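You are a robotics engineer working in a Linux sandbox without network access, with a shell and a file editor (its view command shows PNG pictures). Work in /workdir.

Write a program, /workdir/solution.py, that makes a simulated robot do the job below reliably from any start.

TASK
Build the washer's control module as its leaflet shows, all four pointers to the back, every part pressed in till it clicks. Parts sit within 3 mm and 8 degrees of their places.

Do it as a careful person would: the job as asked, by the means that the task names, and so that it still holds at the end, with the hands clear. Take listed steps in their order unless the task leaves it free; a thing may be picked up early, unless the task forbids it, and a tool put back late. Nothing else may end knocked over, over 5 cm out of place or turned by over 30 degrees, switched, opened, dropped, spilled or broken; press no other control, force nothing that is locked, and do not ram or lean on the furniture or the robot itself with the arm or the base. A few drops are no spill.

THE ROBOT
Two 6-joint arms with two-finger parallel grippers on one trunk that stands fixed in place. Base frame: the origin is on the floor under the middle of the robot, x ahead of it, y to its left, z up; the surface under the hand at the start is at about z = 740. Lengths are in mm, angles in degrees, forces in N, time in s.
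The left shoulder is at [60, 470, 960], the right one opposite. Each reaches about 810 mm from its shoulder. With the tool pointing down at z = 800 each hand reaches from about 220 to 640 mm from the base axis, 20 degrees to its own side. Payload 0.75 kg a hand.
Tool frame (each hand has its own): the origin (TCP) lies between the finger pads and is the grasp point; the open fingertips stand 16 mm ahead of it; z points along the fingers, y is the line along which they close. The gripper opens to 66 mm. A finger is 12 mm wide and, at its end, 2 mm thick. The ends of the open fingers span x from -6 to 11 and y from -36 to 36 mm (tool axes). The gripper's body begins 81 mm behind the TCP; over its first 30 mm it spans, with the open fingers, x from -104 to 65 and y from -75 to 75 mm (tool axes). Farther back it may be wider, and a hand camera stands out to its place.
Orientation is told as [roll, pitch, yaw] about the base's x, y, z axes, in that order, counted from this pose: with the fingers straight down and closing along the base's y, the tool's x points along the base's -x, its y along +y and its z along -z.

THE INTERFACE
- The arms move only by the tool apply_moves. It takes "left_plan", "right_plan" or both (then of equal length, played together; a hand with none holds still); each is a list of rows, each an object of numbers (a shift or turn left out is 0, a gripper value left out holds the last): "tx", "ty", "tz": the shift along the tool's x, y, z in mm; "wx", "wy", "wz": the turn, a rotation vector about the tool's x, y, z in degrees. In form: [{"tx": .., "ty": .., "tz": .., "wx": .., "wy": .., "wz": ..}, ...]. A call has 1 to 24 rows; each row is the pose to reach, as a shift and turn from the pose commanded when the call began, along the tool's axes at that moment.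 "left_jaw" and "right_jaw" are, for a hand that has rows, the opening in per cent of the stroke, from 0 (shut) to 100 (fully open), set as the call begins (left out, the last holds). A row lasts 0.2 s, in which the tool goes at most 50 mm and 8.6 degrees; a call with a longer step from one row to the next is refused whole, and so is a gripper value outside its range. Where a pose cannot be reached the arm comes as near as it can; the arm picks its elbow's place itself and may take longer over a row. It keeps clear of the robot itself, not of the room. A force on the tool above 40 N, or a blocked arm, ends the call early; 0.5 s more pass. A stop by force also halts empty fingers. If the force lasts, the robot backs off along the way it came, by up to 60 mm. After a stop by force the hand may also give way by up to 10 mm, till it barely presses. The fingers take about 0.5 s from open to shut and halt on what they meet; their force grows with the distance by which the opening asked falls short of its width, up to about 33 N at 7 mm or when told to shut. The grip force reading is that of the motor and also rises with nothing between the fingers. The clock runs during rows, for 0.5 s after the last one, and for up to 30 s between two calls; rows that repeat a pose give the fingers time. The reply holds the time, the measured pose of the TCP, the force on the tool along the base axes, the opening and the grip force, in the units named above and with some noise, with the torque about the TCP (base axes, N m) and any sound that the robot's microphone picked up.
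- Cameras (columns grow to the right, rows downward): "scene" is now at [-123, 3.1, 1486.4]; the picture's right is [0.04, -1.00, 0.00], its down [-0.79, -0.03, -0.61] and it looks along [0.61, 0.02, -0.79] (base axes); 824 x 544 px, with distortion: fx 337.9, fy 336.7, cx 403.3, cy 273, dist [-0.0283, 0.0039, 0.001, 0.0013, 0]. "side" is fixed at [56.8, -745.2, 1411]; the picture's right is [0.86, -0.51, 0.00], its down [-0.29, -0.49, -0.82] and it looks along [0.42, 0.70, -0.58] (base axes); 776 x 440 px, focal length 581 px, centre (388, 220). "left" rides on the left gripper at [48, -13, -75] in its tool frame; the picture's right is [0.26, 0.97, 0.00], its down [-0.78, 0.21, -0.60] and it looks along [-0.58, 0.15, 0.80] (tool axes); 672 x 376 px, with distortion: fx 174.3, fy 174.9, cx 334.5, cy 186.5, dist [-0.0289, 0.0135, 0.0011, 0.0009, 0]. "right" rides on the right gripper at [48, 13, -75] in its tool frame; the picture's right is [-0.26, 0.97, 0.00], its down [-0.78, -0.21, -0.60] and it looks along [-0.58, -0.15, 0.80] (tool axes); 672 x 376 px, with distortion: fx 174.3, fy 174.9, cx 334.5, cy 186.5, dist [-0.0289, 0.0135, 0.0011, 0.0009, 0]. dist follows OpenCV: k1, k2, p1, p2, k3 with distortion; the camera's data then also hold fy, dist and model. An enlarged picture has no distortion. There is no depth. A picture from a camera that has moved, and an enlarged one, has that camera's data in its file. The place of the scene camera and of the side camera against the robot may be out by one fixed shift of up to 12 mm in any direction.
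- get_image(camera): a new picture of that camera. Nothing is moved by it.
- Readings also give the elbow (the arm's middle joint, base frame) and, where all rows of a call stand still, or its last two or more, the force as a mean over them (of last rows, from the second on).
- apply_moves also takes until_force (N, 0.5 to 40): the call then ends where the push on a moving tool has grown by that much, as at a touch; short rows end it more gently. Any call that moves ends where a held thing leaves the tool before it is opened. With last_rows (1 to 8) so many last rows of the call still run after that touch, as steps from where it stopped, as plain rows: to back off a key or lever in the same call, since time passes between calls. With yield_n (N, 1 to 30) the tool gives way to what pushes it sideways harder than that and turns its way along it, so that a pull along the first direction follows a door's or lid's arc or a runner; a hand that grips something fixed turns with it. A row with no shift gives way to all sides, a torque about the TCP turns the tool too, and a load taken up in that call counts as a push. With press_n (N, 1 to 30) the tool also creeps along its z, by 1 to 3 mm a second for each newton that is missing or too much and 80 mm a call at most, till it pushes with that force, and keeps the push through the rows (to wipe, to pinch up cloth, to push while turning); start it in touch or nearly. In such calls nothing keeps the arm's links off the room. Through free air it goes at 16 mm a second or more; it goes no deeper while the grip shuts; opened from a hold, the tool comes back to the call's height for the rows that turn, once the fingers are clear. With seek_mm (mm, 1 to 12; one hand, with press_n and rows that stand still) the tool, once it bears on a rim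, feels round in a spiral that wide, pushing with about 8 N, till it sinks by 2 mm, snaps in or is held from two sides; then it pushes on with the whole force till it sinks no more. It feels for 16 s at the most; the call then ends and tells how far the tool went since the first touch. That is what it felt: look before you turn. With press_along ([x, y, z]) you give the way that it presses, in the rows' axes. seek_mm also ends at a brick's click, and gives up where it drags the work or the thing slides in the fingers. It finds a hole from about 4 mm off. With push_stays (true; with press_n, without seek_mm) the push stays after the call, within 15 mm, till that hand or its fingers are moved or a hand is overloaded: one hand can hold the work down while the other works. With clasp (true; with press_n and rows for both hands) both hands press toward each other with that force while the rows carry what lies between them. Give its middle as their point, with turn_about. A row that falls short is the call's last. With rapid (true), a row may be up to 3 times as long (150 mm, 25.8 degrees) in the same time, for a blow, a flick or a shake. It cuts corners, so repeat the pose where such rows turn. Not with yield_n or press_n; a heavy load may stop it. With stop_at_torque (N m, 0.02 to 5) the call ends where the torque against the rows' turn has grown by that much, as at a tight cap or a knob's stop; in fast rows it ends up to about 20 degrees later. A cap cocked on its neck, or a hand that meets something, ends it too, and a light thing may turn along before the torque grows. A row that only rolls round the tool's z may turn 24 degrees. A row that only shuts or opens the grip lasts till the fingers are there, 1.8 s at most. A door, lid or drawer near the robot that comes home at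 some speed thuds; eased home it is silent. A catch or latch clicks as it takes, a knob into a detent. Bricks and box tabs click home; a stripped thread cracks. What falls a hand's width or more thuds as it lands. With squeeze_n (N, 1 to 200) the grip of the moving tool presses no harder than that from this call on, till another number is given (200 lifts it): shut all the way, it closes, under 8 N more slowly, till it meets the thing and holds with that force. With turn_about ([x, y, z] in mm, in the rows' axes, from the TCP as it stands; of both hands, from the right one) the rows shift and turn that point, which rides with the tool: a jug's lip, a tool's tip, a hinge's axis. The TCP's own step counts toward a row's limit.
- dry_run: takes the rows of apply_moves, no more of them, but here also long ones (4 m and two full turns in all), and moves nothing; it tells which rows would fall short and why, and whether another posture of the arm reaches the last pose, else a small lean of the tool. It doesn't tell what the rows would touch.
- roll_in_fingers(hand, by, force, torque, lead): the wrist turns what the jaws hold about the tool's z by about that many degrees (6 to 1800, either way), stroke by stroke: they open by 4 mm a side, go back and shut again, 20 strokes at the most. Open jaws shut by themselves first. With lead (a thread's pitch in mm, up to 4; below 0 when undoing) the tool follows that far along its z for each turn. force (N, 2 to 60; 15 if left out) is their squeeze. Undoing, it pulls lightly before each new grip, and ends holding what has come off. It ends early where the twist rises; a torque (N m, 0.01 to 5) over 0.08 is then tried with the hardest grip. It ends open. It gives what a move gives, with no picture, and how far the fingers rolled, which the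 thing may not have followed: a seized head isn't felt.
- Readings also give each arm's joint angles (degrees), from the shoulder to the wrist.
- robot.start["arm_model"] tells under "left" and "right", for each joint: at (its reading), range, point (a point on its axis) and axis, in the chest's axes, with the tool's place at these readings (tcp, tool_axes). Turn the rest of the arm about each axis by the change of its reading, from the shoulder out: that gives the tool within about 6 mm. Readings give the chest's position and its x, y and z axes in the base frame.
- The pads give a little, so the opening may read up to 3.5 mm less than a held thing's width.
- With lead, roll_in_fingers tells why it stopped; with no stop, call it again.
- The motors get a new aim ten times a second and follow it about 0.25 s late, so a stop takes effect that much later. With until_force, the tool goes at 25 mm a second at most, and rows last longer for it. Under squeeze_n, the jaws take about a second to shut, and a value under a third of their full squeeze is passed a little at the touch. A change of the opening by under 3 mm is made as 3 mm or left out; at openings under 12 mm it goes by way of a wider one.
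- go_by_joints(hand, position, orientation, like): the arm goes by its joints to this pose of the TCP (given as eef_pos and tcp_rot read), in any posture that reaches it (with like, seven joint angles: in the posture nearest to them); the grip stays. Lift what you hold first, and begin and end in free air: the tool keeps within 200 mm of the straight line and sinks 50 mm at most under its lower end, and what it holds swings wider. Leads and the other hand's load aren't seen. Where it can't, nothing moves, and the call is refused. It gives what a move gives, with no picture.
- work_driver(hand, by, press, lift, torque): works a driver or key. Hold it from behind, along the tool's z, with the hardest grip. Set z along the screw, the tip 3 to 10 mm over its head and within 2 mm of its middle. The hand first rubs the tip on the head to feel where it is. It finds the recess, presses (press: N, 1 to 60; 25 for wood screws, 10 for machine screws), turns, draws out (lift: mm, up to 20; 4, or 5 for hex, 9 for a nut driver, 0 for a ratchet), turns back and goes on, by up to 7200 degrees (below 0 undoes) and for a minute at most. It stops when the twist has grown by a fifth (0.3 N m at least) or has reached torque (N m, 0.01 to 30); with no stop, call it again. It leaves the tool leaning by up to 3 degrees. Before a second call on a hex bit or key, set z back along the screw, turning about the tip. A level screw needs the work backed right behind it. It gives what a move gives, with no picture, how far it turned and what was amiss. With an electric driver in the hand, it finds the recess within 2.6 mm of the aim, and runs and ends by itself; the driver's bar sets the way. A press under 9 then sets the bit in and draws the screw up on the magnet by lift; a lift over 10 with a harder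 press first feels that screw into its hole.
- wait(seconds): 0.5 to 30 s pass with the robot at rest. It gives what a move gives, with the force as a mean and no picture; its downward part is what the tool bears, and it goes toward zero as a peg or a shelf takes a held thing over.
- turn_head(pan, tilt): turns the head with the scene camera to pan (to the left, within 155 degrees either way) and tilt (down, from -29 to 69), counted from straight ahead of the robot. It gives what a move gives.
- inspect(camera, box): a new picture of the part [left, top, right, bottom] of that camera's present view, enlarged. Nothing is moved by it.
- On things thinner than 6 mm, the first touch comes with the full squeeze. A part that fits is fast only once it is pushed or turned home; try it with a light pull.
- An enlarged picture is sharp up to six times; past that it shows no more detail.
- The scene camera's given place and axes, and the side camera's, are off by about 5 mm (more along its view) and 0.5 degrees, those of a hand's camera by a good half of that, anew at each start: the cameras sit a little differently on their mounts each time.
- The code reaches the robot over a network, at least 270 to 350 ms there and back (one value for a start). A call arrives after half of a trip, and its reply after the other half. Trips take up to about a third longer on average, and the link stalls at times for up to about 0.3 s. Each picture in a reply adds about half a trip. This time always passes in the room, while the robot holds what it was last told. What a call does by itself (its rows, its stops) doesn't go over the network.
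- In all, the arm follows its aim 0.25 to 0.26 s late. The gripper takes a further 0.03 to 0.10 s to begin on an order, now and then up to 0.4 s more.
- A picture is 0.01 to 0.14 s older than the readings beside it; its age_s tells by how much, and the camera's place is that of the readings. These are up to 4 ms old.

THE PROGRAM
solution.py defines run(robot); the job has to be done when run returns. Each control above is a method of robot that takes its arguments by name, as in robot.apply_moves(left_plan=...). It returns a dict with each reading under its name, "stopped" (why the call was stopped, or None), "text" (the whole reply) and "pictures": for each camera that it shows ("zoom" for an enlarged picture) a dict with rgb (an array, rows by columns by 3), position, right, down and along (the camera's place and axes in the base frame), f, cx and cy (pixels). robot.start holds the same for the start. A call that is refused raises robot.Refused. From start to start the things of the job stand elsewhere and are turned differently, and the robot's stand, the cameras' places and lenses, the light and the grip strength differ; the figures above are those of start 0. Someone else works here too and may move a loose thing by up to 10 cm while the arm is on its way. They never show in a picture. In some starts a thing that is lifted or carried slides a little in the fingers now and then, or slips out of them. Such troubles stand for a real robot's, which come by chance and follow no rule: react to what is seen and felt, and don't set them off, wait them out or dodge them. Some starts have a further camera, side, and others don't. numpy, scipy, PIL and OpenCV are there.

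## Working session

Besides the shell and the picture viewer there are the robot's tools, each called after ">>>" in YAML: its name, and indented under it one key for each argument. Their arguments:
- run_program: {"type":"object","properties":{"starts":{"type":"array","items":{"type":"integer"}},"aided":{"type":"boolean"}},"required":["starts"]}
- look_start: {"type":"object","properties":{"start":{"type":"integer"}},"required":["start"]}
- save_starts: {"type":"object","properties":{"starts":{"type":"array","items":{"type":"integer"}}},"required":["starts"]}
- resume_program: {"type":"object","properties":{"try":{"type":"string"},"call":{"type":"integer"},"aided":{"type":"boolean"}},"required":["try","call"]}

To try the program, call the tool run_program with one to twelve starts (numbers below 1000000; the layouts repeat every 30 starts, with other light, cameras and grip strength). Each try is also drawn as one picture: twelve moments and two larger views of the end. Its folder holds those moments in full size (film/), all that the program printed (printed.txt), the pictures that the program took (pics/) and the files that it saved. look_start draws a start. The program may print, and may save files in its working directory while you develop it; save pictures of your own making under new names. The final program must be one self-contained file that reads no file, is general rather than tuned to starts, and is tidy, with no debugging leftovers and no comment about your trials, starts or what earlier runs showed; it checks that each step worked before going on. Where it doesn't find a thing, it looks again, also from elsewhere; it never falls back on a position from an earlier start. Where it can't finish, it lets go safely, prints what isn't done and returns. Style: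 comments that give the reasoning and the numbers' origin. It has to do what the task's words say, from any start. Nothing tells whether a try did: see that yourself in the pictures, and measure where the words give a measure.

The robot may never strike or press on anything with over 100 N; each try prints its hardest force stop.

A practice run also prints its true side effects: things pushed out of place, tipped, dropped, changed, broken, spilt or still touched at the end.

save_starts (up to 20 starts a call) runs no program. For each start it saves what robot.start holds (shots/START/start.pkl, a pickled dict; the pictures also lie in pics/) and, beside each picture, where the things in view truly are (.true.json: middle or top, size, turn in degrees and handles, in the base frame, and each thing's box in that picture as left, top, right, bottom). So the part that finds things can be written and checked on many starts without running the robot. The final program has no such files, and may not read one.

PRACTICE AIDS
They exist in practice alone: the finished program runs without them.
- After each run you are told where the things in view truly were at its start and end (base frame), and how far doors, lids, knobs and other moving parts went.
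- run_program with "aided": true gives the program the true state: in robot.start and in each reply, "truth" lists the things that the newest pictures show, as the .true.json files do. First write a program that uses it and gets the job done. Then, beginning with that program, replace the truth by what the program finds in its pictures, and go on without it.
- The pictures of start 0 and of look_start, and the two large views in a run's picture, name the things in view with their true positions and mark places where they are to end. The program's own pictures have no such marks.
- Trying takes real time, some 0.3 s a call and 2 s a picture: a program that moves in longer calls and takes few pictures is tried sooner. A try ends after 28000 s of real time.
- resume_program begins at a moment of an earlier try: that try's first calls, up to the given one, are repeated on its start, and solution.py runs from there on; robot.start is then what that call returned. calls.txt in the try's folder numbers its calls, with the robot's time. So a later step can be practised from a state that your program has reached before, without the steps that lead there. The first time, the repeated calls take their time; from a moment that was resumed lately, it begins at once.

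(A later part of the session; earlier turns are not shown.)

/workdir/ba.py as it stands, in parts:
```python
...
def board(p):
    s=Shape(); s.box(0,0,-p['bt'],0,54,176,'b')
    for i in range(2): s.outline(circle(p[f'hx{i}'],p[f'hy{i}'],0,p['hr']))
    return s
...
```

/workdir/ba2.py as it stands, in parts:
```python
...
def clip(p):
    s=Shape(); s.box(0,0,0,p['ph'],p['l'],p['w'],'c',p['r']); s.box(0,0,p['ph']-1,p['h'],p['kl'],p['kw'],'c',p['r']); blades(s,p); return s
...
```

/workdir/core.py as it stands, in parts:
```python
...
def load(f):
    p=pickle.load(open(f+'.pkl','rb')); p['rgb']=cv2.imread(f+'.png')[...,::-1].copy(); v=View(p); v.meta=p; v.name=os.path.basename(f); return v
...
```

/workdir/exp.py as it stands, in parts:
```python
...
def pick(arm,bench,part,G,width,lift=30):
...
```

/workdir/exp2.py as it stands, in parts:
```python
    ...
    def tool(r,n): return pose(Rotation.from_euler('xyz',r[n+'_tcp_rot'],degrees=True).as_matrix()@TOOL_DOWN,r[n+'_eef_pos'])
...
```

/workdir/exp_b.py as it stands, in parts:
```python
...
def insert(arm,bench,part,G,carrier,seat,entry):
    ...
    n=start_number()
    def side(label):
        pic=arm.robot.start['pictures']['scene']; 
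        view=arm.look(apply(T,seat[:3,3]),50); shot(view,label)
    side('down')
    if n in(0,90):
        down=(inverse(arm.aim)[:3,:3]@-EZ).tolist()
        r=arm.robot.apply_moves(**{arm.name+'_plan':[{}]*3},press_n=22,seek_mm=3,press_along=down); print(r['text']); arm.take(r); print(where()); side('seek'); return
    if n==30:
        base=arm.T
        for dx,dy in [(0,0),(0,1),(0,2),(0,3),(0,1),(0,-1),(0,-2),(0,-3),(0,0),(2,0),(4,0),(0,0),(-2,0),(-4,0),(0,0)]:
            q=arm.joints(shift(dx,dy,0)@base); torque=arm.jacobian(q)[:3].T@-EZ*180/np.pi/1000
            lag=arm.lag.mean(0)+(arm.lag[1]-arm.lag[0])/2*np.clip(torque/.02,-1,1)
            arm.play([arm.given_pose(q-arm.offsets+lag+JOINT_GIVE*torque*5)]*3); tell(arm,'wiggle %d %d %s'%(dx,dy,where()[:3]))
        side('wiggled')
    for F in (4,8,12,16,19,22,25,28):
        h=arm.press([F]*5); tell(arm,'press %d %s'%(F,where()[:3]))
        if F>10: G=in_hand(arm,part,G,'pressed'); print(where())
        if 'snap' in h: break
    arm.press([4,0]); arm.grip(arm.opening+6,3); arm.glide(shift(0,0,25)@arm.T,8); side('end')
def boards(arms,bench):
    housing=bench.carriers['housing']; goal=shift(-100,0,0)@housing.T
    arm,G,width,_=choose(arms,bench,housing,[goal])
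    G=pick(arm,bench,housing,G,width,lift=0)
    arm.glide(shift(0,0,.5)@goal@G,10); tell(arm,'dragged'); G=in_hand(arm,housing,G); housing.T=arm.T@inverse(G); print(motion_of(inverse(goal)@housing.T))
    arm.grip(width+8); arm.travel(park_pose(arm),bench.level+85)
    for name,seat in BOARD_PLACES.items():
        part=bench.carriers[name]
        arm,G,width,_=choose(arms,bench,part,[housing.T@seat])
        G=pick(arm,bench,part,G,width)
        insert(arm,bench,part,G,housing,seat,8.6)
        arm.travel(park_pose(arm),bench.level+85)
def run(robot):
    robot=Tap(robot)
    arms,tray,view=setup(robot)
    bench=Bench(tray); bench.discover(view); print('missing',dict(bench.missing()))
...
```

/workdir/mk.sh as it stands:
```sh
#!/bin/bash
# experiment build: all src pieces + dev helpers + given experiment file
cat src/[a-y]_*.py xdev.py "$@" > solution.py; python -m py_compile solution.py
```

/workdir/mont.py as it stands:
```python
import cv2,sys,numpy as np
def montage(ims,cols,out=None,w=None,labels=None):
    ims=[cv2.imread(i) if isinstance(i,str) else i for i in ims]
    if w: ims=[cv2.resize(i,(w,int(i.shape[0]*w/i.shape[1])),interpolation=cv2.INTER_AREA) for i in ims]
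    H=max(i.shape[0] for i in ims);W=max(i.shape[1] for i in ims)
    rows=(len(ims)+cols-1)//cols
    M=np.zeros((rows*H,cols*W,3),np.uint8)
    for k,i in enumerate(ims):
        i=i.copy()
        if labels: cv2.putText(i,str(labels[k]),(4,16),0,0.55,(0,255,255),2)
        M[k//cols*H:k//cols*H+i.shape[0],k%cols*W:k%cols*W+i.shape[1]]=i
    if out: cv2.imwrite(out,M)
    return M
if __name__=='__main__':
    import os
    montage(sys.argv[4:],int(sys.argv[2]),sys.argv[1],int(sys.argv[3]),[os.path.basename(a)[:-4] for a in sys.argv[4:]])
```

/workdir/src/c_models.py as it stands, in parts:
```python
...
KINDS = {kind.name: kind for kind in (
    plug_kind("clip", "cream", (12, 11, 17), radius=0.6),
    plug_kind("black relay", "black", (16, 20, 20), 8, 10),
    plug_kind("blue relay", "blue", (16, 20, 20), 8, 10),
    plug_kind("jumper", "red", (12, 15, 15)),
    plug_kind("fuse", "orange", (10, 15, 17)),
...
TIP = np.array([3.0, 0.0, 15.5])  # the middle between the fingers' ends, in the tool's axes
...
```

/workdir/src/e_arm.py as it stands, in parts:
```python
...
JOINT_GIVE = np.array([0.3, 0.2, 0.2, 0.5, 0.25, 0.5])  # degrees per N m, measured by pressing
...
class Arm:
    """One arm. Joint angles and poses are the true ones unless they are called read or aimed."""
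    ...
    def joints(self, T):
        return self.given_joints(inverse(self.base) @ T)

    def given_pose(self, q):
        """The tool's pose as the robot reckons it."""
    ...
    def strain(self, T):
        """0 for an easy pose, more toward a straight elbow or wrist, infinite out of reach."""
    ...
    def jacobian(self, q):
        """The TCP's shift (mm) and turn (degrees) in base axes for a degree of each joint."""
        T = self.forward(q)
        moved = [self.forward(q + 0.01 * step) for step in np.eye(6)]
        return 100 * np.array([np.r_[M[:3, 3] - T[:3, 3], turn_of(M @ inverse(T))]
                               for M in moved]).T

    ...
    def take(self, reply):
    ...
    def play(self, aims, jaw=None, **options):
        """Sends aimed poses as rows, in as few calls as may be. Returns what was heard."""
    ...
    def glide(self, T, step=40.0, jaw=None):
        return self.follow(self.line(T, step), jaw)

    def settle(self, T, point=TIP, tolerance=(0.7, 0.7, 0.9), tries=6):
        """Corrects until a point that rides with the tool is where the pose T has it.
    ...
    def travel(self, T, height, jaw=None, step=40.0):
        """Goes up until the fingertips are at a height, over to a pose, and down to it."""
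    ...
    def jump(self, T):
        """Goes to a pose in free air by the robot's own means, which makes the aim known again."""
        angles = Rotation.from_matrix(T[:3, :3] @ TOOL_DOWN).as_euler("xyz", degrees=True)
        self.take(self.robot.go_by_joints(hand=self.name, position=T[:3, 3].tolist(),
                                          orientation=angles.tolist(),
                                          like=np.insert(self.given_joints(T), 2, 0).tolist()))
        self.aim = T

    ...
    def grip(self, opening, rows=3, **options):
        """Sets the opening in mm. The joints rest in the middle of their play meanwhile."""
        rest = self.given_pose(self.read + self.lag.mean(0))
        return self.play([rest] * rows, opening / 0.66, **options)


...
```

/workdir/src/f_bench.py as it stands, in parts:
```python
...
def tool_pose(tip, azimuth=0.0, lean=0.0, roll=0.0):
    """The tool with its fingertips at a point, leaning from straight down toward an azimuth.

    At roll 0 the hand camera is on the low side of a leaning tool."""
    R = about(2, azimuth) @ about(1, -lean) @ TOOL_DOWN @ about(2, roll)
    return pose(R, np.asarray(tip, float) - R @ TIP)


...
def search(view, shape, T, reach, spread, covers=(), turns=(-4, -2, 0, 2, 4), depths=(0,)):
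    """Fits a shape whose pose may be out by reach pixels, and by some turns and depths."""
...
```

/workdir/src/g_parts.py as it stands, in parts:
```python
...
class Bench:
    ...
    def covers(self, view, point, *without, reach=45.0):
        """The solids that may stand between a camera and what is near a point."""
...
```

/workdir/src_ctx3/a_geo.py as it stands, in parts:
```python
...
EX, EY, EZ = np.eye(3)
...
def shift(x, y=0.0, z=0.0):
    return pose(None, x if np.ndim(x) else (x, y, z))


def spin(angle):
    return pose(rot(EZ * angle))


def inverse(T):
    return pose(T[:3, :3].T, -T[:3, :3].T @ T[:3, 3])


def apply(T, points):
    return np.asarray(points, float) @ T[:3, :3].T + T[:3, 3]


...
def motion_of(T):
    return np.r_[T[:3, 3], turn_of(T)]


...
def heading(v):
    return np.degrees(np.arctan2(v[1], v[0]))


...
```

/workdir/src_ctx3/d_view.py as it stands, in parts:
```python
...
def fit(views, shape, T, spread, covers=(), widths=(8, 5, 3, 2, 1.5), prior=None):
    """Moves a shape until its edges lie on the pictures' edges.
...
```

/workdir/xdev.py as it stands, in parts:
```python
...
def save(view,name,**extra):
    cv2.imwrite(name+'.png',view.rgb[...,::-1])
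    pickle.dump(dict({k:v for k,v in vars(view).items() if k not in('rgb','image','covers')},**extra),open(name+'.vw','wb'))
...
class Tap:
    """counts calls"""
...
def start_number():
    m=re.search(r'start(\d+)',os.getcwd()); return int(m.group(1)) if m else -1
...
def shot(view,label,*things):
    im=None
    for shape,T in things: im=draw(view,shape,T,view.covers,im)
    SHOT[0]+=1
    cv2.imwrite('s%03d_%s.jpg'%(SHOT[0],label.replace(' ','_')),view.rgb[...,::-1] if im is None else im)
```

View /workdir/tmp/m2.png

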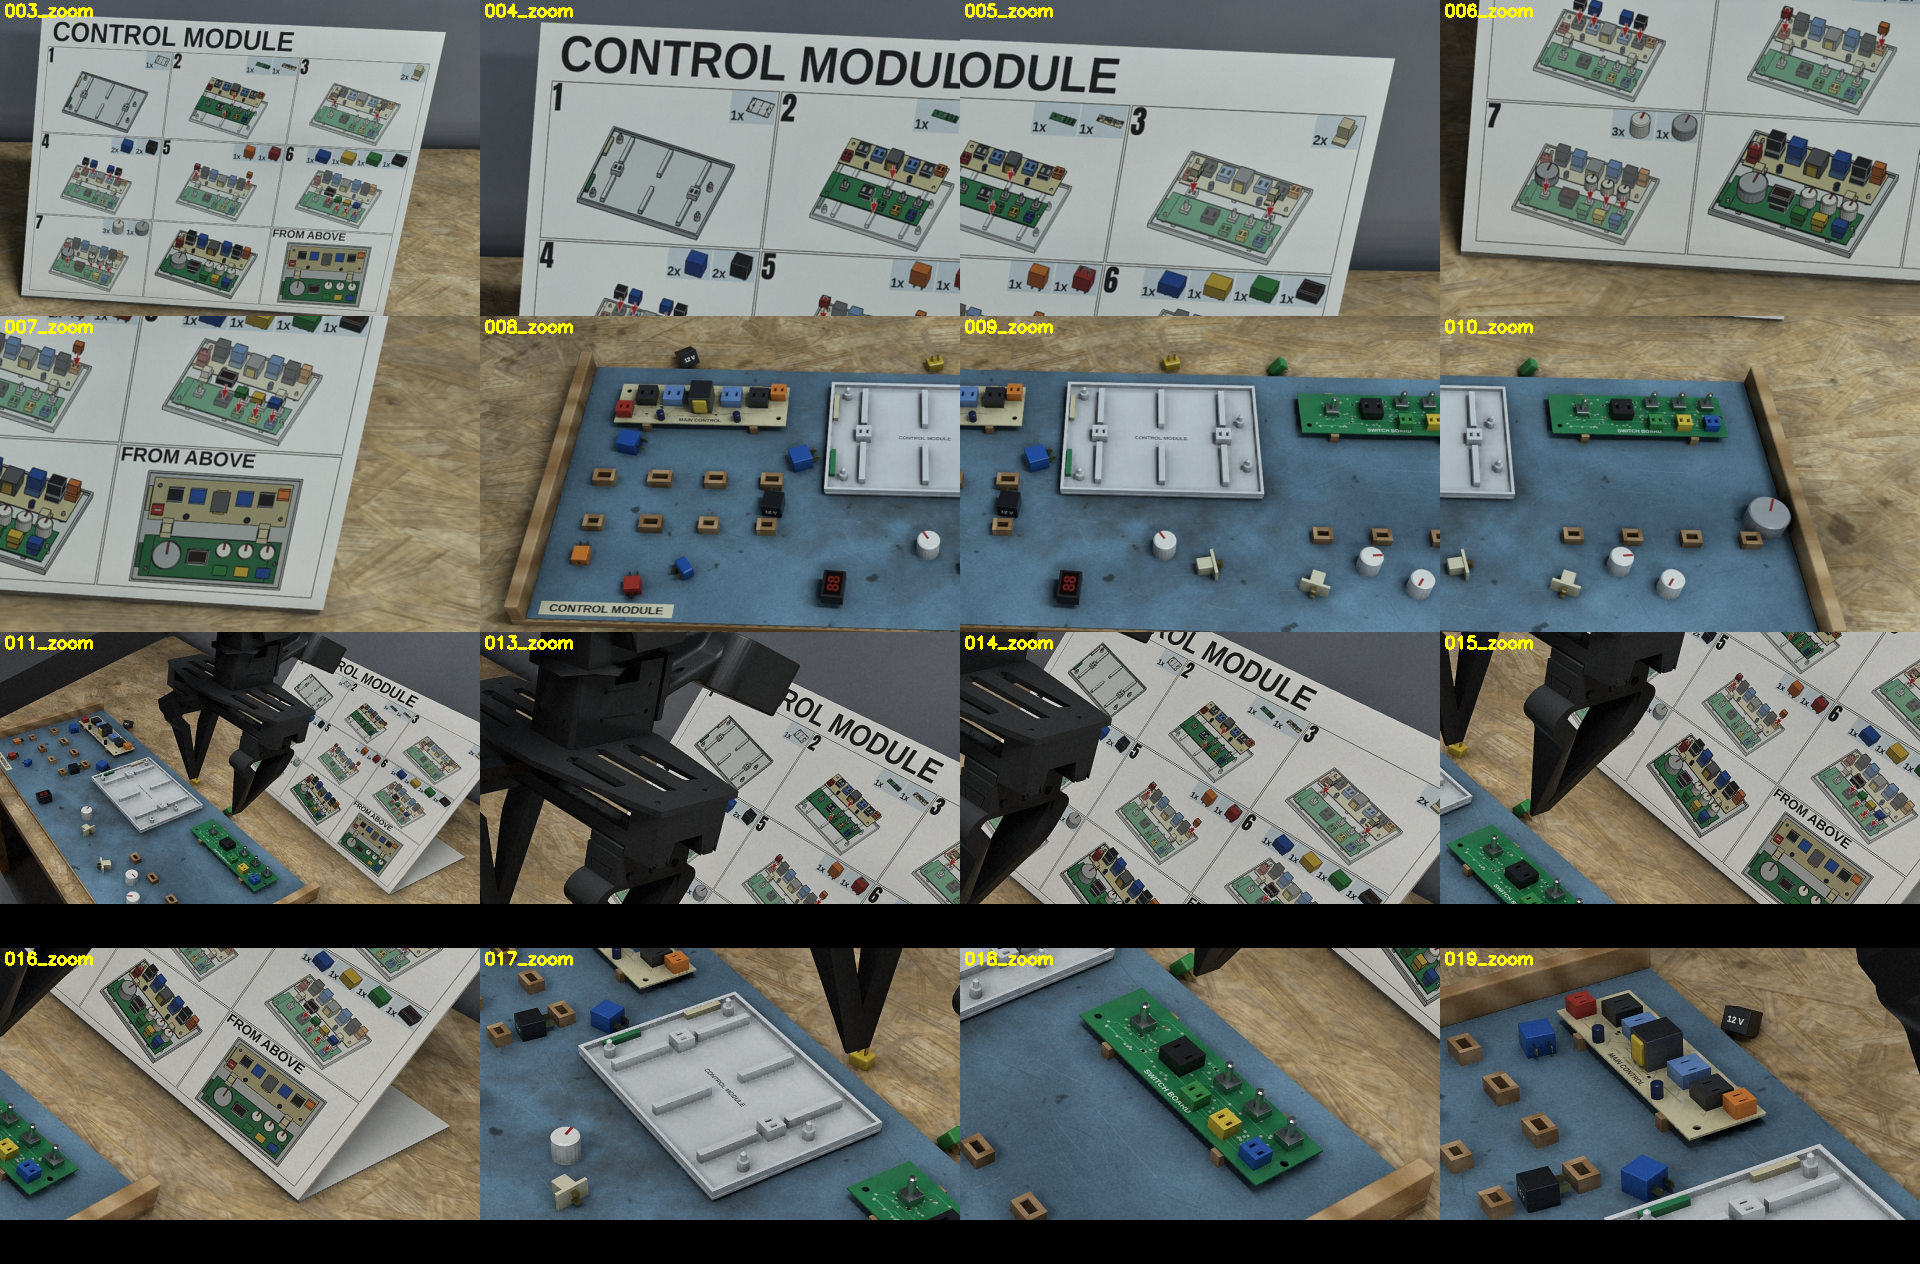

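```bash
cd /workdir
sed -n '80,92p' runs/019_start9/calls.txt | cut -c1-150; sed -n '84,90p' runs/019_start6/calls.txt | cut -c1-150;  sed -n '126,131p' runs/019_start0/calls.txt | cut -c1-150
cat > exp3.py <<'E'
def resumed(robot):
    n=start_number(); now=robot.start
    robot.start=pickle.load(open('/workdir/shots/%d/start.pkl'%n,'rb'))
    arms=[Arm(robot,k) for k in('left','right')]
    tray,_,cals=pickle.load(open('/workdir/cache/%d.pkl'%n,'rb'))
    for a,c in zip(arms,cals): a.offsets,a.mount,a.base,a.lag,a.white=c
    return arms,tray
def tell(arm,label):
    print('%d %s F %s'%(arm.robot.n,label,arm.force.round(0)), *re.findall(r'heard[^\n]*',arm.reply['text']))
def press2(arm,forces,anchor):
    torque=arm.jacobian(anchor+arm.offsets)[:3].T@-EZ*180/np.pi/1000
    lag=arm.lag.mean(0).copy(); lag[1]=arm.lag[1,1]
    a=anchor.copy(); a[1]=arm.read[1]
    return arm.play([arm.given_pose(a+lag+JOINT_GIVE*torque*f) for f in forces])
def run(robot):
    robot=Tap(robot); arms,tray=resumed(robot); arm=arms[0]
    arm.take(robot.wait(seconds=.5)); arm.aim=arm.given_pose(arm.read+arm.lag.mean(0))
    arm.glide(shift(0,0,60)@arm.T,15); arm.jump(arm.given_pose(arm.read))
    bench=Bench(tray); board=bench.carriers['main board']; kind=KINDS['blue relay']; seat=shift(6,30,10.5)
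    top=apply(board.T@seat,(0,0,23)); az=heading(top-arm.shoulder)
    lean=next(l for l in range(0,45,2) if arm.strain(tool_pose(top,az,l,90))<.5); print('lean',lean)
    def look(label):
        view=arm.look(top,130)
        board.T,share,_=search(view,board.kind.shape,board.T,40,(8,8,1,1,1,4),[(kind.shape,board.T@seat@shift(0,0,3),2.)]); print('board',share,motion_of(inverse(tray)@board.T))
        view=arm.look(top,60)
        T,share,_=max([fit([view],kind.shape,board.T@seat@shift(0,0,z),(1,1,2,3,4,2),bench.covers(view,top)) for z in(0,3,6)],key=lambda r:r[1]); print(label,share,motion_of(inverse(board.T@seat)@T)); shot(view,label,(kind.shape,T),(board.kind.shape,board.T))
        print([ (t['name'],t['centre'],t['yaw'],t['tilt']) for t in robot.truth if 'relay' in t['name'] and t['centre'][2]>770 or 'main' in t['name']])
        return T
    arm.travel(tool_pose(top+(0,0,25),az,lean,90),bench.level+85,jaw=60)
    T=look('before'); top=apply(T,(0,0,20)); P=tool_pose(top,az,lean,90)
    arm.glide(shift(0,0,6)@P,jaw=0); arm.settle(shift(0,0,6)@P,TIP,(1,1,2),3); arm.glide(shift(0,0,0)@P,2)
    anchor=arm.read.copy()
    for F in (4,8,12,16,20,23,26,29,32,35,38):
        try: h=press2(arm,[F]*3,anchor)
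        except Trouble as e: print(e); h=arm.reply['text']; break
        tell(arm,'poke %d %s'%(F,apply(arm.T,TIP)-top))
        if 'snap' in h: break
    press2(arm,[10,0],anchor); arm.glide(shift(0,0,25)@P,8,jaw=60); look('after')
_run=run
def run(robot):
    import contextlib
    with open('log.txt','w',buffering=1) as f, contextlib.redirect_stdout(f): _run(robot)
E
./mk.sh exp3.py
```

```text
80 239.8 s apply_moves
81 241.4 s apply_moves
82 242.9 s apply_moves
83 244.2 s apply_moves
84 244.5 s inspect
85 246.8 s apply_moves
86 248.9 s apply_moves
87 249.3 s inspect
88 251.0 s apply_moves
89 252.4 s apply_moves
90 254.2 s apply_moves
91 255.7 s apply_moves
92 257.2 s apply_moves
84 245.3 s apply_moves
85 246.6 s apply_moves
86 247.0 s inspect
87 248.6 s apply_moves
88 250.7 s apply_moves
89 251.1 s inspect
90 252.7 s apply_moves
126 297.6 s apply_moves
127 297.9 s inspect
128 299.6 s apply_moves
129 301.7 s apply_moves
130 302.1 s inspect
131 304.6 s apply_moves
```

>>> resume_program:
  try: "019_start9"
  call: 86
  aided: true

```text
start 9: the program ran to its end; ended at 288 s after 24 calls; force stops 0; side effects: none; picture: runs/020_start9/film.png
truly, at the start (base frame, mm): nylon clip middle [307.0, -197.0, 758.0], turned -178.0 degrees; nylon clip middle [348.0, -165.0, 758.0], turned -24.0 degrees; main circuit board middle [556.0, 250.0, 773.0], turned -90.0 degrees; knob circuit board middle [556.0, -210.0, 772.0], turned -90.0 degrees; black relay middle [383.0, 302.0, 759.0], turned 62.0 degrees; blue relay middle [352.0, 264.0, 759.0], turned 75.0 degrees; blue relay middle [338.0, 297.0, 759.0], turned 107.0 degrees; black relay middle [408.0, 91.0, 759.0], turned -81.0 degrees; jumper plug middle [359.0, 207.0, 757.0],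 turned -13.0 degrees; plug-in fuse middle [321.0, -48.0, 756.0], turned 27.0 degrees; cycle dial middle [451.0, -133.0, 760.0], turned 5.0 degrees; option knob middle [405.0, 39.0, 760.0], turned -70.0 degrees; option knob middle [415.0, -78.0, 760.0], turned -60.0 degrees; option knob middle [450.0, -289.0, 760.0], turned -107.0 degrees; display module middle [423.0, 305.0, 761.0], turned 95.0 degrees; green key middle [340.0, -291.0, 757.0], turned -13.0 degrees
truly, at the end (base frame, mm): nylon clip middle [307.0, -197.0, 758.0], turned -178.0 degrees; nylon clip middle [348.0, -165.0, 758.0], turned -24.0 degrees; main circuit board middle [556.0, 248.0, 773.0], turned -90.0 degrees; knob circuit board middle [556.0, -210.0, 772.0], turned -90.0 degrees; black relay middle [383.0, 302.0, 759.0], turned 62.0 degrees; blue relay middle [563.0, 278.0, 781.0], turned 90.0 degrees; blue relay middle [338.0, 297.0, 759.0], turned 107.0 degrees; black relay middle [408.0, 91.0, 759.0], turned -81.0 degrees; jumper plug middle [359.0, 207.0, 757.0], turned -13.0 degrees; plug-in fuse middle [321.0, -48.0, 756.0], turned 27.0 degrees; cycle dial middle [451.0, -133.0, 760.0], turned 5.0 degrees; option knob middle [405.0, 39.0, 760.0], turned -70.0 degrees; option knob middle [415.0, -78.0, 760.0], turned -60.0 degrees; option knob middle [450.0, -289.0, 760.0], turned -107.0 degrees; display module middle [423.0, 305.0, 761.0], turned 95.0 degrees; green key middle [340.0, -291.0, 757.0], turned -13.0 degrees
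```

```bash
cd /workdir && grep -v "   settle" runs/020_start9/log.txt; python mont.py tmp/m.png 2 660 runs/020_start9/s0*.jpg
```

```text
lean 0
board 0.9198308689907941 [ 36.47 228.54  12.95  -0.09   0.02  -0.13]
before 0.9258316076562777 [ 0.08 -0.96  1.72  1.15 -3.26 -0.75]
[('main circuit board', [556.0, 249.0, 773.0], -90.0, 0), ('blue relay', [561.0, 279.0, 784.0], 89.0, 3)]
10 poke 4 [-0.33  0.09  1.79] F [-0. -1.  8.]
11 poke 8 [ 0.53 -0.13  1.7 ] F [-1. -0. 12.]
12 poke 12 [ 0.42 -0.03  1.6 ] F [ 3. -1. 17.]
13 poke 16 [0.2  0.08 1.49] F [ 6. -2. 19.]
14 poke 20 [-0.31 -0.12  1.29] F [ 4. -2. 21.]
15 poke 23 [-1.79  0.71 -0.52] F [ 3. -2. 23.]
16 poke 26 [-2.    0.89 -0.82] F [ 3. -2. 26.]
17 poke 29 [-2.24  0.82 -1.13] F [ 3. -2. 28.]
18 poke 32 [-2.23  0.82 -1.23] F [ 4. -3. 33.]
19 poke 35 [-2.2   0.91 -1.32] F [ 7. -3. 35.]
20 poke 38 [-2.3   0.91 -1.32] F [ 4. -2. 35.]
board 0.9293855838423255 [ 36.09 227.98  11.58  -0.11   0.1   -0.35]
after 0.9870594362133956 [ 0.42 -0.45 -0.52  0.01  0.33  0.13]
[('main circuit board', [556.0, 248.0, 773.0], -90.0, 0), ('blue relay', [563.0, 278.0, 781.0], 90.0, 2)]
```

View /workdir/tmp/m.png

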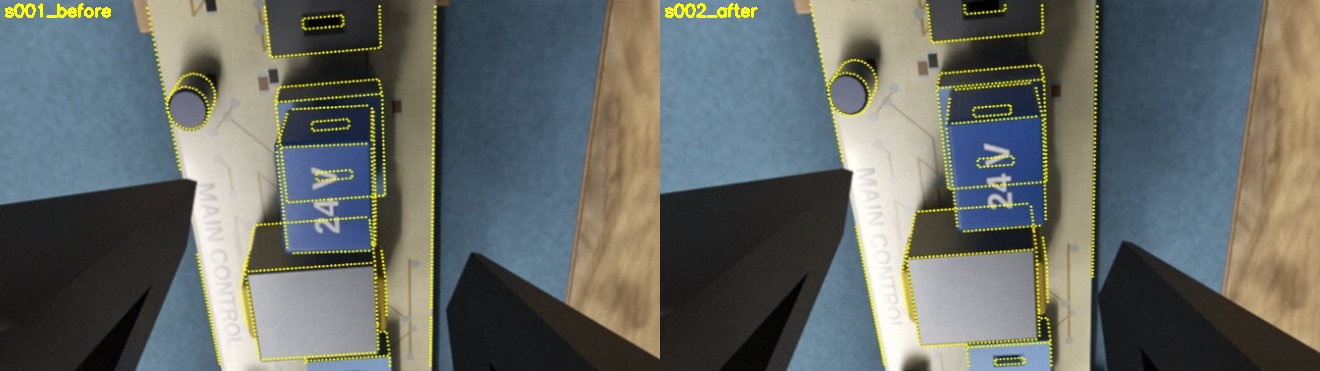

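```bash
cd /workdir && tail -3 runs/020_start9/calls.txt; wc -l runs/020_start9/calls.txt
python - <<'E'
s=open('exp3.py').read()
a=s.index("    arm.travel(tool_pose(top+(0,0,25)"); b=s.index("_run=run")
s=s[:a]+'''    def side(label):
        arm.travel(tool_pose(top+(-10,0,12),0,50,0),bench.level+85,jaw=100); look(label)
        view=arm.look(top-(0,0,22),30); shot(view,label+'_gap'); save(view,label)
    def press_all(fs):
        anchor=arm.read.copy(); z=apply(arm.T,TIP)
        for F in fs:
            try: h=press2(arm,[F]*3,anchor)
            except Trouble as e: print(e); h=arm.reply['text']; break
            tell(arm,'press %d %s'%(F,apply(arm.T,TIP)-z))
            if 'snap' in h: break
        press2(arm,[10,0],anchor)
    side('side')
    G=tool_pose((0,0,15.5),0,0,0); home=board.T@seat
    arm.travel(shift(0,0,25)@home@G,bench.level+85,jaw=45); T=look('over'); home=board.T@seat
    arm.glide(shift(0,0,8)@home@G); arm.settle(shift(0,0,8)@home@G); arm.glide(shift(0,0,1.5)@home@G,4); arm.grip(0,4); tell(arm,'shut')
    G=inverse(shift(0,0,1.5)@home)@arm.T
    arm.glide(shift(0,0,20)@arm.T,3); tell(arm,'pulled'); view=arm.look(top,130); shot(view,'pulled')
    print([ (t['name'],t['centre'],t['yaw'],t['tilt']) for t in robot.truth if 'relay' in t['name'] and t['centre'][2]>770 or 'main' in t['name']])
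    if [t for t in robot.truth if 'main' in t['name']][0]['centre'][2]>776: return
    goal=home@spin(180)@G
    q=arm.joints(shift(0,0,30)@goal); print(q,arm.q)
    arm.travel(shift(0,0,22)@goal,bench.level+85)
    view=arm.look(top-(0,0,10),70); T,share,_=fit([view],kind.shape,view.tool@inverse(G),(1,1,1,1,2,1)); G=inverse(T)@view.tool; shot(view,'held',(kind.shape,T)); print('held',share)
    view=arm.look(top-(0,0,20),120); view.covers=view.covers+[(kind.shape,T,1.)]
    board.T,share,_=fit([view],board.kind.shape,board.T,(2,2,1,.5,.5,1.5)); home=board.T@seat; goal=home@spin(180)@G; print(share)
    point=apply(inverse(G),(0,0,-8))
    arm.glide(shift(0,0,10)@goal); arm.settle(shift(0,0,10)@goal,point,(.5,.5,1.2))
    arm.glide(shift(0,0,5)@goal,2); print(motion_of(inverse(goal)@arm.T))
    press_all((4,8,12,16,19)); print(motion_of(inverse(goal)@arm.T))
    arm.grip(28); arm.glide(shift(0,0,30)@arm.T,8)
    T=look('before'); tp=apply(T,(0,0,20)); P=tool_pose(tp)@spin(0); P[:3,:3]=arm.T[:3,:3]; P[:3,3]=tp-P[:3,:3]@TIP
    arm.glide(shift(0,0,8)@P,jaw=0); arm.settle(shift(0,0,6)@P,TIP,(1,1,2),3); arm.glide(P,2)
    press_all((4,8,12,16,20,23,26,29,32,35)); arm.glide(shift(0,0,25)@P,8,jaw=60); side('side2')
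'''+s[b:]
open('exp3b.py','w').write(s)
E
./mk.sh exp3b.py
```

```text
108 285.9 s apply_moves
109 286.3 s inspect
110 287.2 s inspect
110 runs/020_start9/calls.txt
```

>>> resume_program:
  try: "020_start9"
  call: 110
  aided: true

```text
start 9: the program ran to its end; ended at 317 s after 16 calls; force stops 0; side effects: module relay is still touched; picture: runs/021_start9/film.png
truly, at the start (base frame, mm): nylon clip middle [307.0, -197.0, 758.0], turned -178.0 degrees; nylon clip middle [348.0, -165.0, 758.0], turned -24.0 degrees; main circuit board middle [556.0, 250.0, 773.0], turned -90.0 degrees; knob circuit board middle [556.0, -210.0, 772.0], turned -90.0 degrees; black relay middle [383.0, 302.0, 759.0], turned 62.0 degrees; blue relay middle [352.0, 264.0, 759.0], turned 75.0 degrees; blue relay middle [338.0, 297.0, 759.0], turned 107.0 degrees; black relay middle [408.0, 91.0, 759.0], turned -81.0 degrees; jumper plug middle [359.0, 207.0, 757.0], turned -13.0 degrees; plug-in fuse middle [321.0, -48.0, 756.0], turned 27.0 degrees; cycle dial middle [451.0, -133.0, 760.0], turned 5.0 degrees; option knob middle [405.0, 39.0, 760.0], turned -70.0 degrees; option knob middle [415.0, -78.0, 760.0], turned -60.0 degrees; option knob middle [450.0, -289.0, 760.0], turned -107.0 degrees; display module middle [423.0, 305.0, 761.0], turned 95.0 degrees; green key middle [340.0, -291.0, 757.0], turned -13.0 degrees
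truly, at the end (base frame, mm): nylon clip middle [307.0, -197.0, 758.0], turned -178.0 degrees; nylon clip middle [348.0, -165.0, 758.0], turned -24.0 degrees; main circuit board middle [553.0, 250.0, 784.0], turned -90.0 degrees; knob circuit board middle [556.0, -210.0, 772.0], turned -90.0 degrees; black relay middle [383.0, 302.0, 759.0], turned 62.0 degrees; blue relay middle [560.0, 280.0, 792.0], turned 90.0 degrees; blue relay middle [338.0, 297.0, 759.0], turned 107.0 degrees; black relay middle [408.0, 91.0, 759.0], turned -81.0 degrees; jumper plug middle [359.0, 207.0, 757.0], turned -13.0 degrees; plug-in fuse middle [321.0, -48.0, 756.0], turned 27.0 degrees; cycle dial middle [451.0, -133.0, 760.0], turned 5.0 degrees; option knob middle [405.0, 39.0, 760.0], turned -70.0 degrees; option knob middle [415.0, -78.0, 760.0], turned -60.0 degrees; option knob middle [450.0, -289.0, 760.0], turned -107.0 degrees; display module middle [423.0, 305.0, 761.0], turned 95.0 degrees; green key middle [340.0, -291.0, 757.0], turned -13.0 degrees
```

```bash
cd /workdir && grep -v "   settle" runs/021_start9/log.txt; python mont.py tmp/m.png 2 760 runs/021_start9/s0*.jpg
```

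```text
lean 0
board 0.910959403265 [ 35.86 228.46  11.83  -0.01  -0.19  -0.34]
side 0.8528313138127692 [ 1.45 -0.17  1.59 -0.91  0.34  0.14]
[('main circuit board', [556.0, 248.0, 773.0], -90.0, 0), ('blue relay', [563.0, 278.0, 781.0], 90.0, 2)]
board 0.919892511517708 [ 35.95 228.33  12.07   0.04  -0.14  -0.23]
over 0.8515230778667283 [-0.05 -0.32  1.88 -1.57  2.68 -0.07]
[('main circuit board', [556.0, 248.0, 773.0], -90.0, 0), ('blue relay', [563.0, 278.0, 781.0], 90.0, 2)]
14 shut F [ 0. -0.  0.]
15 pulled F [-1. -0. -5.]
[('main circuit board', [553.0, 250.0, 784.0], -90.0, 1), ('blue relay', [560.0, 280.0, 791.0], 90.0, 3)]
```

View /workdir/tmp/m.png

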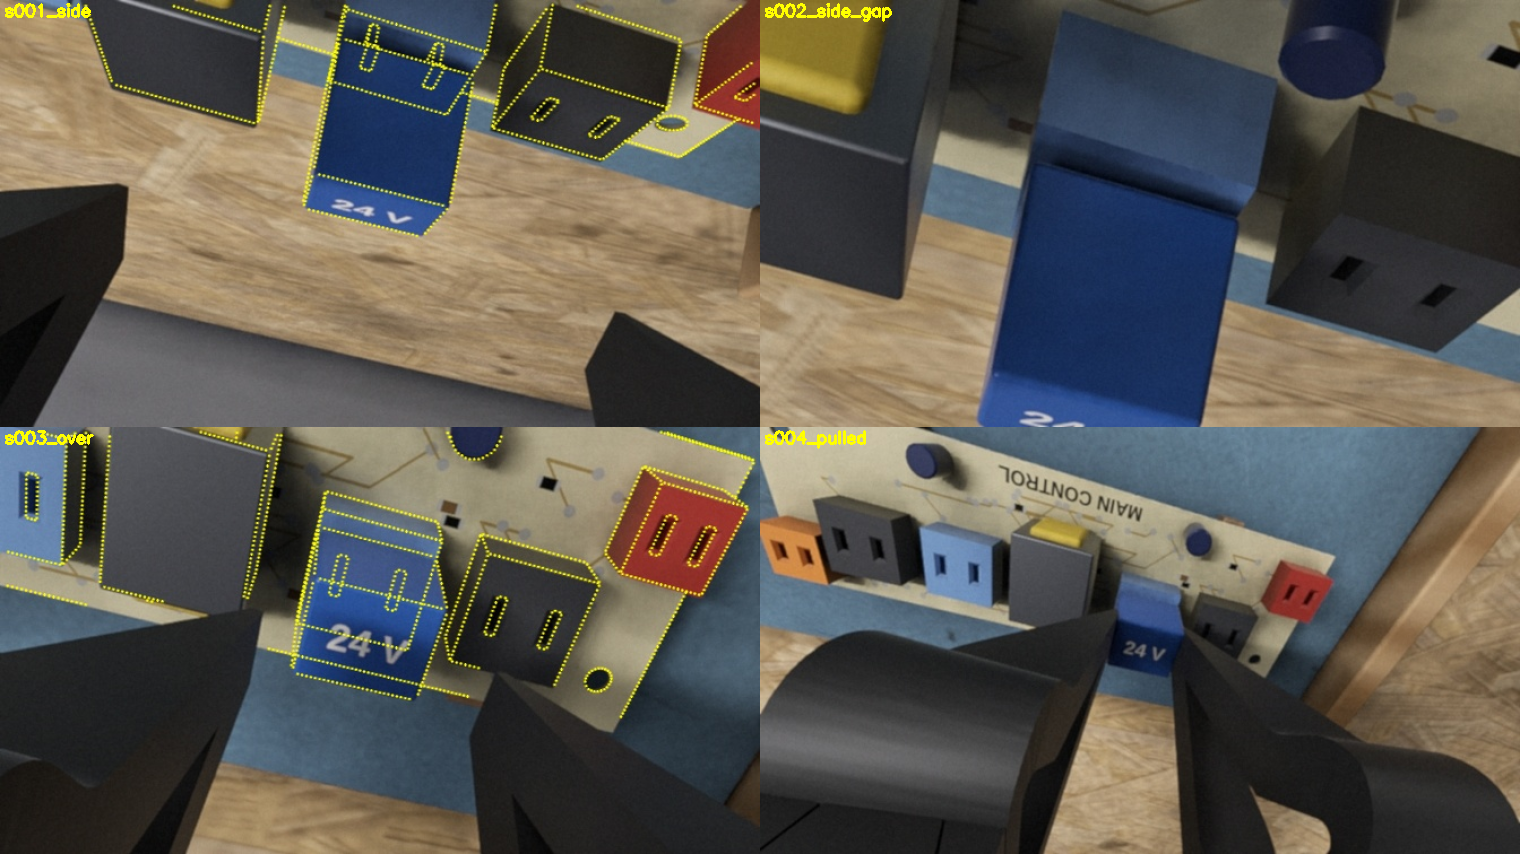

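```bash
cd /workdir && sed -i "s/^    side('side')$//" exp3b.py && python - <<'E'
s=open('exp3b.py').read()
s=s.replace("shift(0,0,1.5)@home","shift(0,0,4.5)@home").replace("shift(0,0,8)@home@G","shift(0,0,12)@home@G").replace("arm.glide(shift(0,0,20)@arm.T,3)","arm.glide(shift(0,0,14)@arm.T,3)")
s=s.replace("spin(180)","spin(TURN)").replace("def resumed","TURN=180\ndef resumed")
s=s.replace("            if 'snap' in h: break\n        press2","            if F==23: print(h)\n            if 'snap' in h: break\n        press2")
s=s.replace("G=tool_pose((0,0,15.5),0,0,0)","G=tool_pose((0,0,13.5),0,0,0)")
open('exp3b.py','w').write(s)
E
./mk.sh exp3b.py
```

```text
(no output)
```

>>> resume_program:
  try: "019_start9"
  call: 86
  aided: true

```text
start 9: the program ran to its end; ended at 272 s after 14 calls; force stops 0; side effects: module relay is still touched; picture: runs/022_start9/film.png
truly, at the start (base frame, mm): nylon clip middle [307.0, -197.0, 758.0], turned -178.0 degrees; nylon clip middle [348.0, -165.0, 758.0], turned -24.0 degrees; main circuit board middle [556.0, 250.0, 773.0], turned -90.0 degrees; knob circuit board middle [556.0, -210.0, 772.0], turned -90.0 degrees; black relay middle [383.0, 302.0, 759.0], turned 62.0 degrees; blue relay middle [352.0, 264.0, 759.0], turned 75.0 degrees; blue relay middle [338.0, 297.0, 759.0], turned 107.0 degrees; black relay middle [408.0, 91.0, 759.0], turned -81.0 degrees; jumper plug middle [359.0, 207.0, 757.0], turned -13.0 degrees; plug-in fuse middle [321.0, -48.0, 756.0], turned 27.0 degrees; cycle dial middle [451.0, -133.0, 760.0], turned 5.0 degrees; option knob middle [405.0, 39.0, 760.0], turned -70.0 degrees; option knob middle [415.0, -78.0, 760.0], turned -60.0 degrees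; option knob middle [450.0, -289.0, 760.0], turned -107.0 degrees; display module middle [423.0, 305.0, 761.0], turned 95.0 degrees; green key middle [340.0, -291.0, 757.0], turned -13.0 degrees
truly, at the end (base frame, mm): nylon clip middle [307.0, -197.0, 758.0], turned -178.0 degrees; nylon clip middle [348.0, -165.0, 758.0], turned -24.0 degrees; main circuit board middle [553.0, 250.0, 778.0], turned -90.0 degrees; knob circuit board middle [556.0, -210.0, 772.0], turned -90.0 degrees; black relay middle [383.0, 302.0, 759.0], turned 62.0 degrees; blue relay middle [559.0, 280.0, 789.0], turned 89.0 degrees; blue relay middle [338.0, 297.0, 759.0], turned 107.0 degrees; black relay middle [408.0, 91.0, 759.0], turned -81.0 degrees; jumper plug middle [359.0, 207.0, 757.0], turned -13.0 degrees; plug-in fuse middle [321.0, -48.0, 756.0], turned 27.0 degrees; cycle dial middle [451.0, -133.0, 760.0], turned 5.0 degrees; option knob middle [405.0, 39.0, 760.0], turned -70.0 degrees; option knob middle [415.0, -78.0, 760.0], turned -60.0 degrees; option knob middle [450.0, -289.0, 760.0], turned -107.0 degrees; display module middle [423.0, 305.0, 761.0], turned 95.0 degrees; green key middle [340.0, -291.0, 757.0], turned -13.0 degrees
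```

```bash
cd /workdir && grep -v "   settle" runs/022_start9/log.txt | cut -c1-400; python mont.py tmp/m.png 3 640 runs/022_start9/s0*.jpg
```

```text
lean 0
board 0.9205679836819253 [ 35.75 228.86  11.85  -0.03  -0.06  -0.04]
over 0.882594855769455 [ 0.02 -0.4   4.76 -1.31 -4.06 -0.97]
[('main circuit board', [556.0, 249.0, 773.0], -90.0, 0), ('blue relay', [561.0, 279.0, 784.0], 89.0, 3)]
12 shut F [-1.  1.  1.]
13 pulled F [ 0.  1. -4.]
[('main circuit board', [553.0, 250.0, 778.0], -90.0, 0), ('blue relay', [559.0, 280.0, 789.0], 89.0, 2)]
```

```bash
cd /workdir && python - <<'E'
s=open('exp3.py').read()
a=s.index("    arm.travel(tool_pose(top+(0,0,25)"); b=s.index("_run=run")
s=s[:a]+'''    def rock(anchor,F,d):
        J=arm.jacobian(anchor+arm.offsets); torque=J[:3].T@-EZ*180/np.pi/1000
        dq=np.linalg.solve(J,np.r_[d,0,0,0,0])
        lag=arm.lag.mean(0)+(arm.lag[1]-arm.lag[0])/2*np.clip(dq/.06,-1,1); lag[1]=arm.lag[1,1]
        return arm.given_pose(anchor+dq+lag+JOINT_GIVE*torque*F)
    arm.travel(tool_pose(top+(0,0,25),az,lean,90),bench.level+85,jaw=60)
    T=look('before'); top=apply(T,(0,0,20)); P=tool_pose(top,az,lean,90) if MODE=='rock' else tool_pose(top,0,0,0)
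    arm.glide(shift(0,0,8)@P,jaw=0 if MODE=='rock' else 12/.66); arm.settle(shift(0,0,7)@P,TIP,(1,1,2),3); arm.glide(shift(0,0,1)@P,2)
    anchor=arm.read.copy(); print(motion_of(inverse(P)@arm.T),arm.opening)
    steps=[(F,(0,0)) for F in (6,12,16,20,24,28)]+[(28,np.array(d)*a) for a in(2,4,6) for d in((1,0),(-1,0),(0,1),(0,-1))]
    for F,d in steps:
        try: h=arm.play([rock(anchor,F,d)]*3)
        except Trouble as e: print(e); h=arm.reply['text']; break
        tell(arm,'poke %d %s %s'%(F,d,apply(arm.T,TIP)-top))
        if 'snap' in h: break
    print(h[-600:])
    press2(arm,[10,0],anchor); arm.glide(shift(0,0,25)@P,8,jaw=60); look('after')
'''+s[b:]
open('exp3c.py','w').write("MODE='rock'\n"+s)
E
./mk.sh exp3c.py
```

```text
(no output)
```

>>> resume_program:
  try: "019_start9"
  call: 86
  aided: true

```text
start 9: the program ran to its end; ended at 283 s after 21 calls; force stops 0; side effects: none; picture: runs/023_start9/film.png
truly, at the start (base frame, mm): nylon clip middle [307.0, -197.0, 758.0], turned -178.0 degrees; nylon clip middle [348.0, -165.0, 758.0], turned -24.0 degrees; main circuit board middle [556.0, 250.0, 773.0], turned -90.0 degrees; knob circuit board middle [556.0, -210.0, 772.0], turned -90.0 degrees; black relay middle [383.0, 302.0, 759.0], turned 62.0 degrees; blue relay middle [352.0, 264.0, 759.0], turned 75.0 degrees; blue relay middle [338.0, 297.0, 759.0], turned 107.0 degrees; black relay middle [408.0, 91.0, 759.0], turned -81.0 degrees; jumper plug middle [359.0, 207.0, 757.0], turned -13.0 degrees; plug-in fuse middle [321.0, -48.0, 756.0], turned 27.0 degrees; cycle dial middle [451.0, -133.0, 760.0], turned 5.0 degrees; option knob middle [405.0, 39.0, 760.0], turned -70.0 degrees; option knob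 middle [415.0, -78.0, 760.0], turned -60.0 degrees; option knob middle [450.0, -289.0, 760.0], turned -107.0 degrees; display module middle [423.0, 305.0, 761.0], turned 95.0 degrees; green key middle [340.0, -291.0, 757.0], turned -13.0 degrees
truly, at the end (base frame, mm): nylon clip middle [307.0, -197.0, 758.0], turned -178.0 degrees; nylon clip middle [348.0, -165.0, 758.0], turned -24.0 degrees; main circuit board middle [555.0, 248.0, 773.0], turned -90.0 degrees; knob circuit board middle [556.0, -210.0, 772.0], turned -90.0 degrees; black relay middle [383.0, 302.0, 759.0], turned 62.0 degrees; blue relay middle [561.0, 279.0, 780.0], turned 90.0 degrees; blue relay middle [338.0, 297.0, 759.0], turned 107.0 degrees; black relay middle [408.0, 91.0, 759.0], turned -81.0 degrees; jumper plug middle [359.0, 207.0, 757.0], turned -13.0 degrees; plug-in fuse middle [321.0, -48.0, 756.0], turned 27.0 degrees; cycle dial middle [451.0, -133.0, 760.0], turned 5.0 degrees; option knob middle [405.0, 39.0, 760.0], turned -70.0 degrees; option knob middle [415.0, -78.0, 760.0], turned -60.0 degrees; option knob middle [450.0, -289.0, 760.0], turned -107.0 degrees; display module middle [423.0, 305.0, 761.0], turned 95.0 degrees; green key middle [340.0, -291.0, 757.0], turned -13.0 degrees
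```

```bash
cd /workdir && grep -v "   settle" runs/023_start9/log.txt | cut -c1-400; sed -i "1s/rock/flat/" exp3c.py; ./mk.sh exp3c.py
```

```text
lean 0
board 0.924644730092128 [ 36.23 228.63  12.45  -0.13  -0.04  -0.19]
before 0.9147811330267467 [ 0.06 -0.98  1.59  1.2  -3.2  -0.85]
[('main circuit board', [556.0, 249.0, 773.0], -90.0, 0), ('blue relay', [561.0, 279.0, 784.0], 89.0, 3)]
[ 0.49  0.17 -2.53 -0.01 -0.07  0.1 ] 0.0
10 poke 6 (0, 0) [1.38 0.18 2.34] F [ 2. -1. 12.]
11 poke 12 (0, 0) [1.41 0.17 2.24] F [ 1. -1. 17.]
12 poke 16 (0, 0) [1.41 0.19 2.14] F [ 2. -0. 18.]
13 poke 20 (0, 0) [1.09 0.4  1.94] F [ 4. -2. 20.]
14 poke 24 (0, 0) [0.02 0.89 1.73] F [-1.  0. 21.]
15 poke 28 (0, 0) [-0.86  1.22 -0.19] F [ 3. -2. 25.]
16 poke 28 [2 0] [-1.07  1.24 -0.31] F [-8.  2. 23.]
17 poke 28 [-2  0] [-0.6   1.21 -0.95] F [ 9. -3. 28.] heard: snap
5.1, -1.3, 68.6, -89.4]
left_elbow: [300.8, 373.8, 1121.9]
right_eef_pos: [315.2, -546.3, 1012.7]
right_tcp_rot: [-2.1, 0.3, -12.0]
right_contact_force: [0.9, -0.3, 0.2]
right_mean force: [0.42, -0.17, -0.38]
right_moment: [0.0, 0.0, 0.03]
right_opening: 65.9
right_grasp_force: 0.1
right_joint angles: [-15.0, -16.6, 0.0, 116.6, -2.1, 80.3, -2.7]
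right_elbow: [33.0, -462.9, 1265.0]
left joints allow a turn about the tool's z of: [80.0, -260.0]
chest position: [-0.4, -0.5, 960.0]
chest axes: [[1.0, 0.0, 0.0004], [0.0, 1.0, 0.0003], [-0.0004, -0.0003, 1.0]]
head pan, tilt: [0.0, 50.0]
heard: snap
board 0.9314029827573702 [ 35.32 228.46  11.68  -0.05   0.05  -0.28]
after 0.9727430077989092 [-0.07  0.46 -0.52  0.75 -1.64 -0.23]
[('main circuit board', [555.0, 248.0, 773.0], -90.0, 0), ('blue relay', [561.0, 279.0, 780.0], 90.0, 2)]
```

>>> resume_program:
  try: "019_start9"
  call: 86
  aided: true

```text
start 9: the program ran to its end; ended at 286 s after 21 calls; force stops 0; side effects: none; picture: runs/024_start9/film.png
truly, at the start (base frame, mm): nylon clip middle [307.0, -197.0, 758.0], turned -178.0 degrees; nylon clip middle [348.0, -165.0, 758.0], turned -24.0 degrees; main circuit board middle [556.0, 250.0, 773.0], turned -90.0 degrees; knob circuit board middle [556.0, -210.0, 772.0], turned -90.0 degrees; black relay middle [383.0, 302.0, 759.0], turned 62.0 degrees; blue relay middle [352.0, 264.0, 759.0], turned 75.0 degrees; blue relay middle [338.0, 297.0, 759.0], turned 107.0 degrees; black relay middle [408.0, 91.0, 759.0], turned -81.0 degrees; jumper plug middle [359.0, 207.0, 757.0], turned -13.0 degrees; plug-in fuse middle [321.0, -48.0, 756.0], turned 27.0 degrees; cycle dial middle [451.0, -133.0, 760.0], turned 5.0 degrees; option knob middle [405.0, 39.0, 760.0], turned -70.0 degrees; option knob middle [415.0, -78.0, 760.0], turned -60.0 degrees; option knob middle [450.0, -289.0, 760.0], turned -107.0 degrees; display module middle [423.0, 305.0, 761.0], turned 95.0 degrees; green key middle [340.0, -291.0, 757.0], turned -13.0 degrees
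truly, at the end (base frame, mm): nylon clip middle [307.0, -197.0, 758.0], turned -178.0 degrees; nylon clip middle [348.0, -165.0, 758.0], turned -24.0 degrees; main circuit board middle [556.0, 249.0, 773.0], turned -90.0 degrees; knob circuit board middle [556.0, -210.0, 772.0], turned -90.0 degrees; black relay middle [383.0, 302.0, 759.0], turned 62.0 degrees; blue relay middle [561.0, 279.0, 780.0], turned 89.0 degrees; blue relay middle [338.0, 297.0, 759.0], turned 107.0 degrees; black relay middle [408.0, 91.0, 759.0], turned -81.0 degrees; jumper plug middle [359.0, 207.0, 757.0], turned -13.0 degrees; plug-in fuse middle [321.0, -48.0, 756.0], turned 27.0 degrees; cycle dial middle [451.0, -133.0, 760.0], turned 5.0 degrees; option knob middle [405.0, 39.0, 760.0], turned -70.0 degrees; option knob middle [415.0, -78.0, 760.0], turned -60.0 degrees; option knob middle [450.0, -289.0, 760.0], turned -107.0 degrees; display module middle [423.0, 305.0, 761.0], turned 95.0 degrees; green key middle [340.0, -291.0, 757.0], turned -13.0 degrees
```

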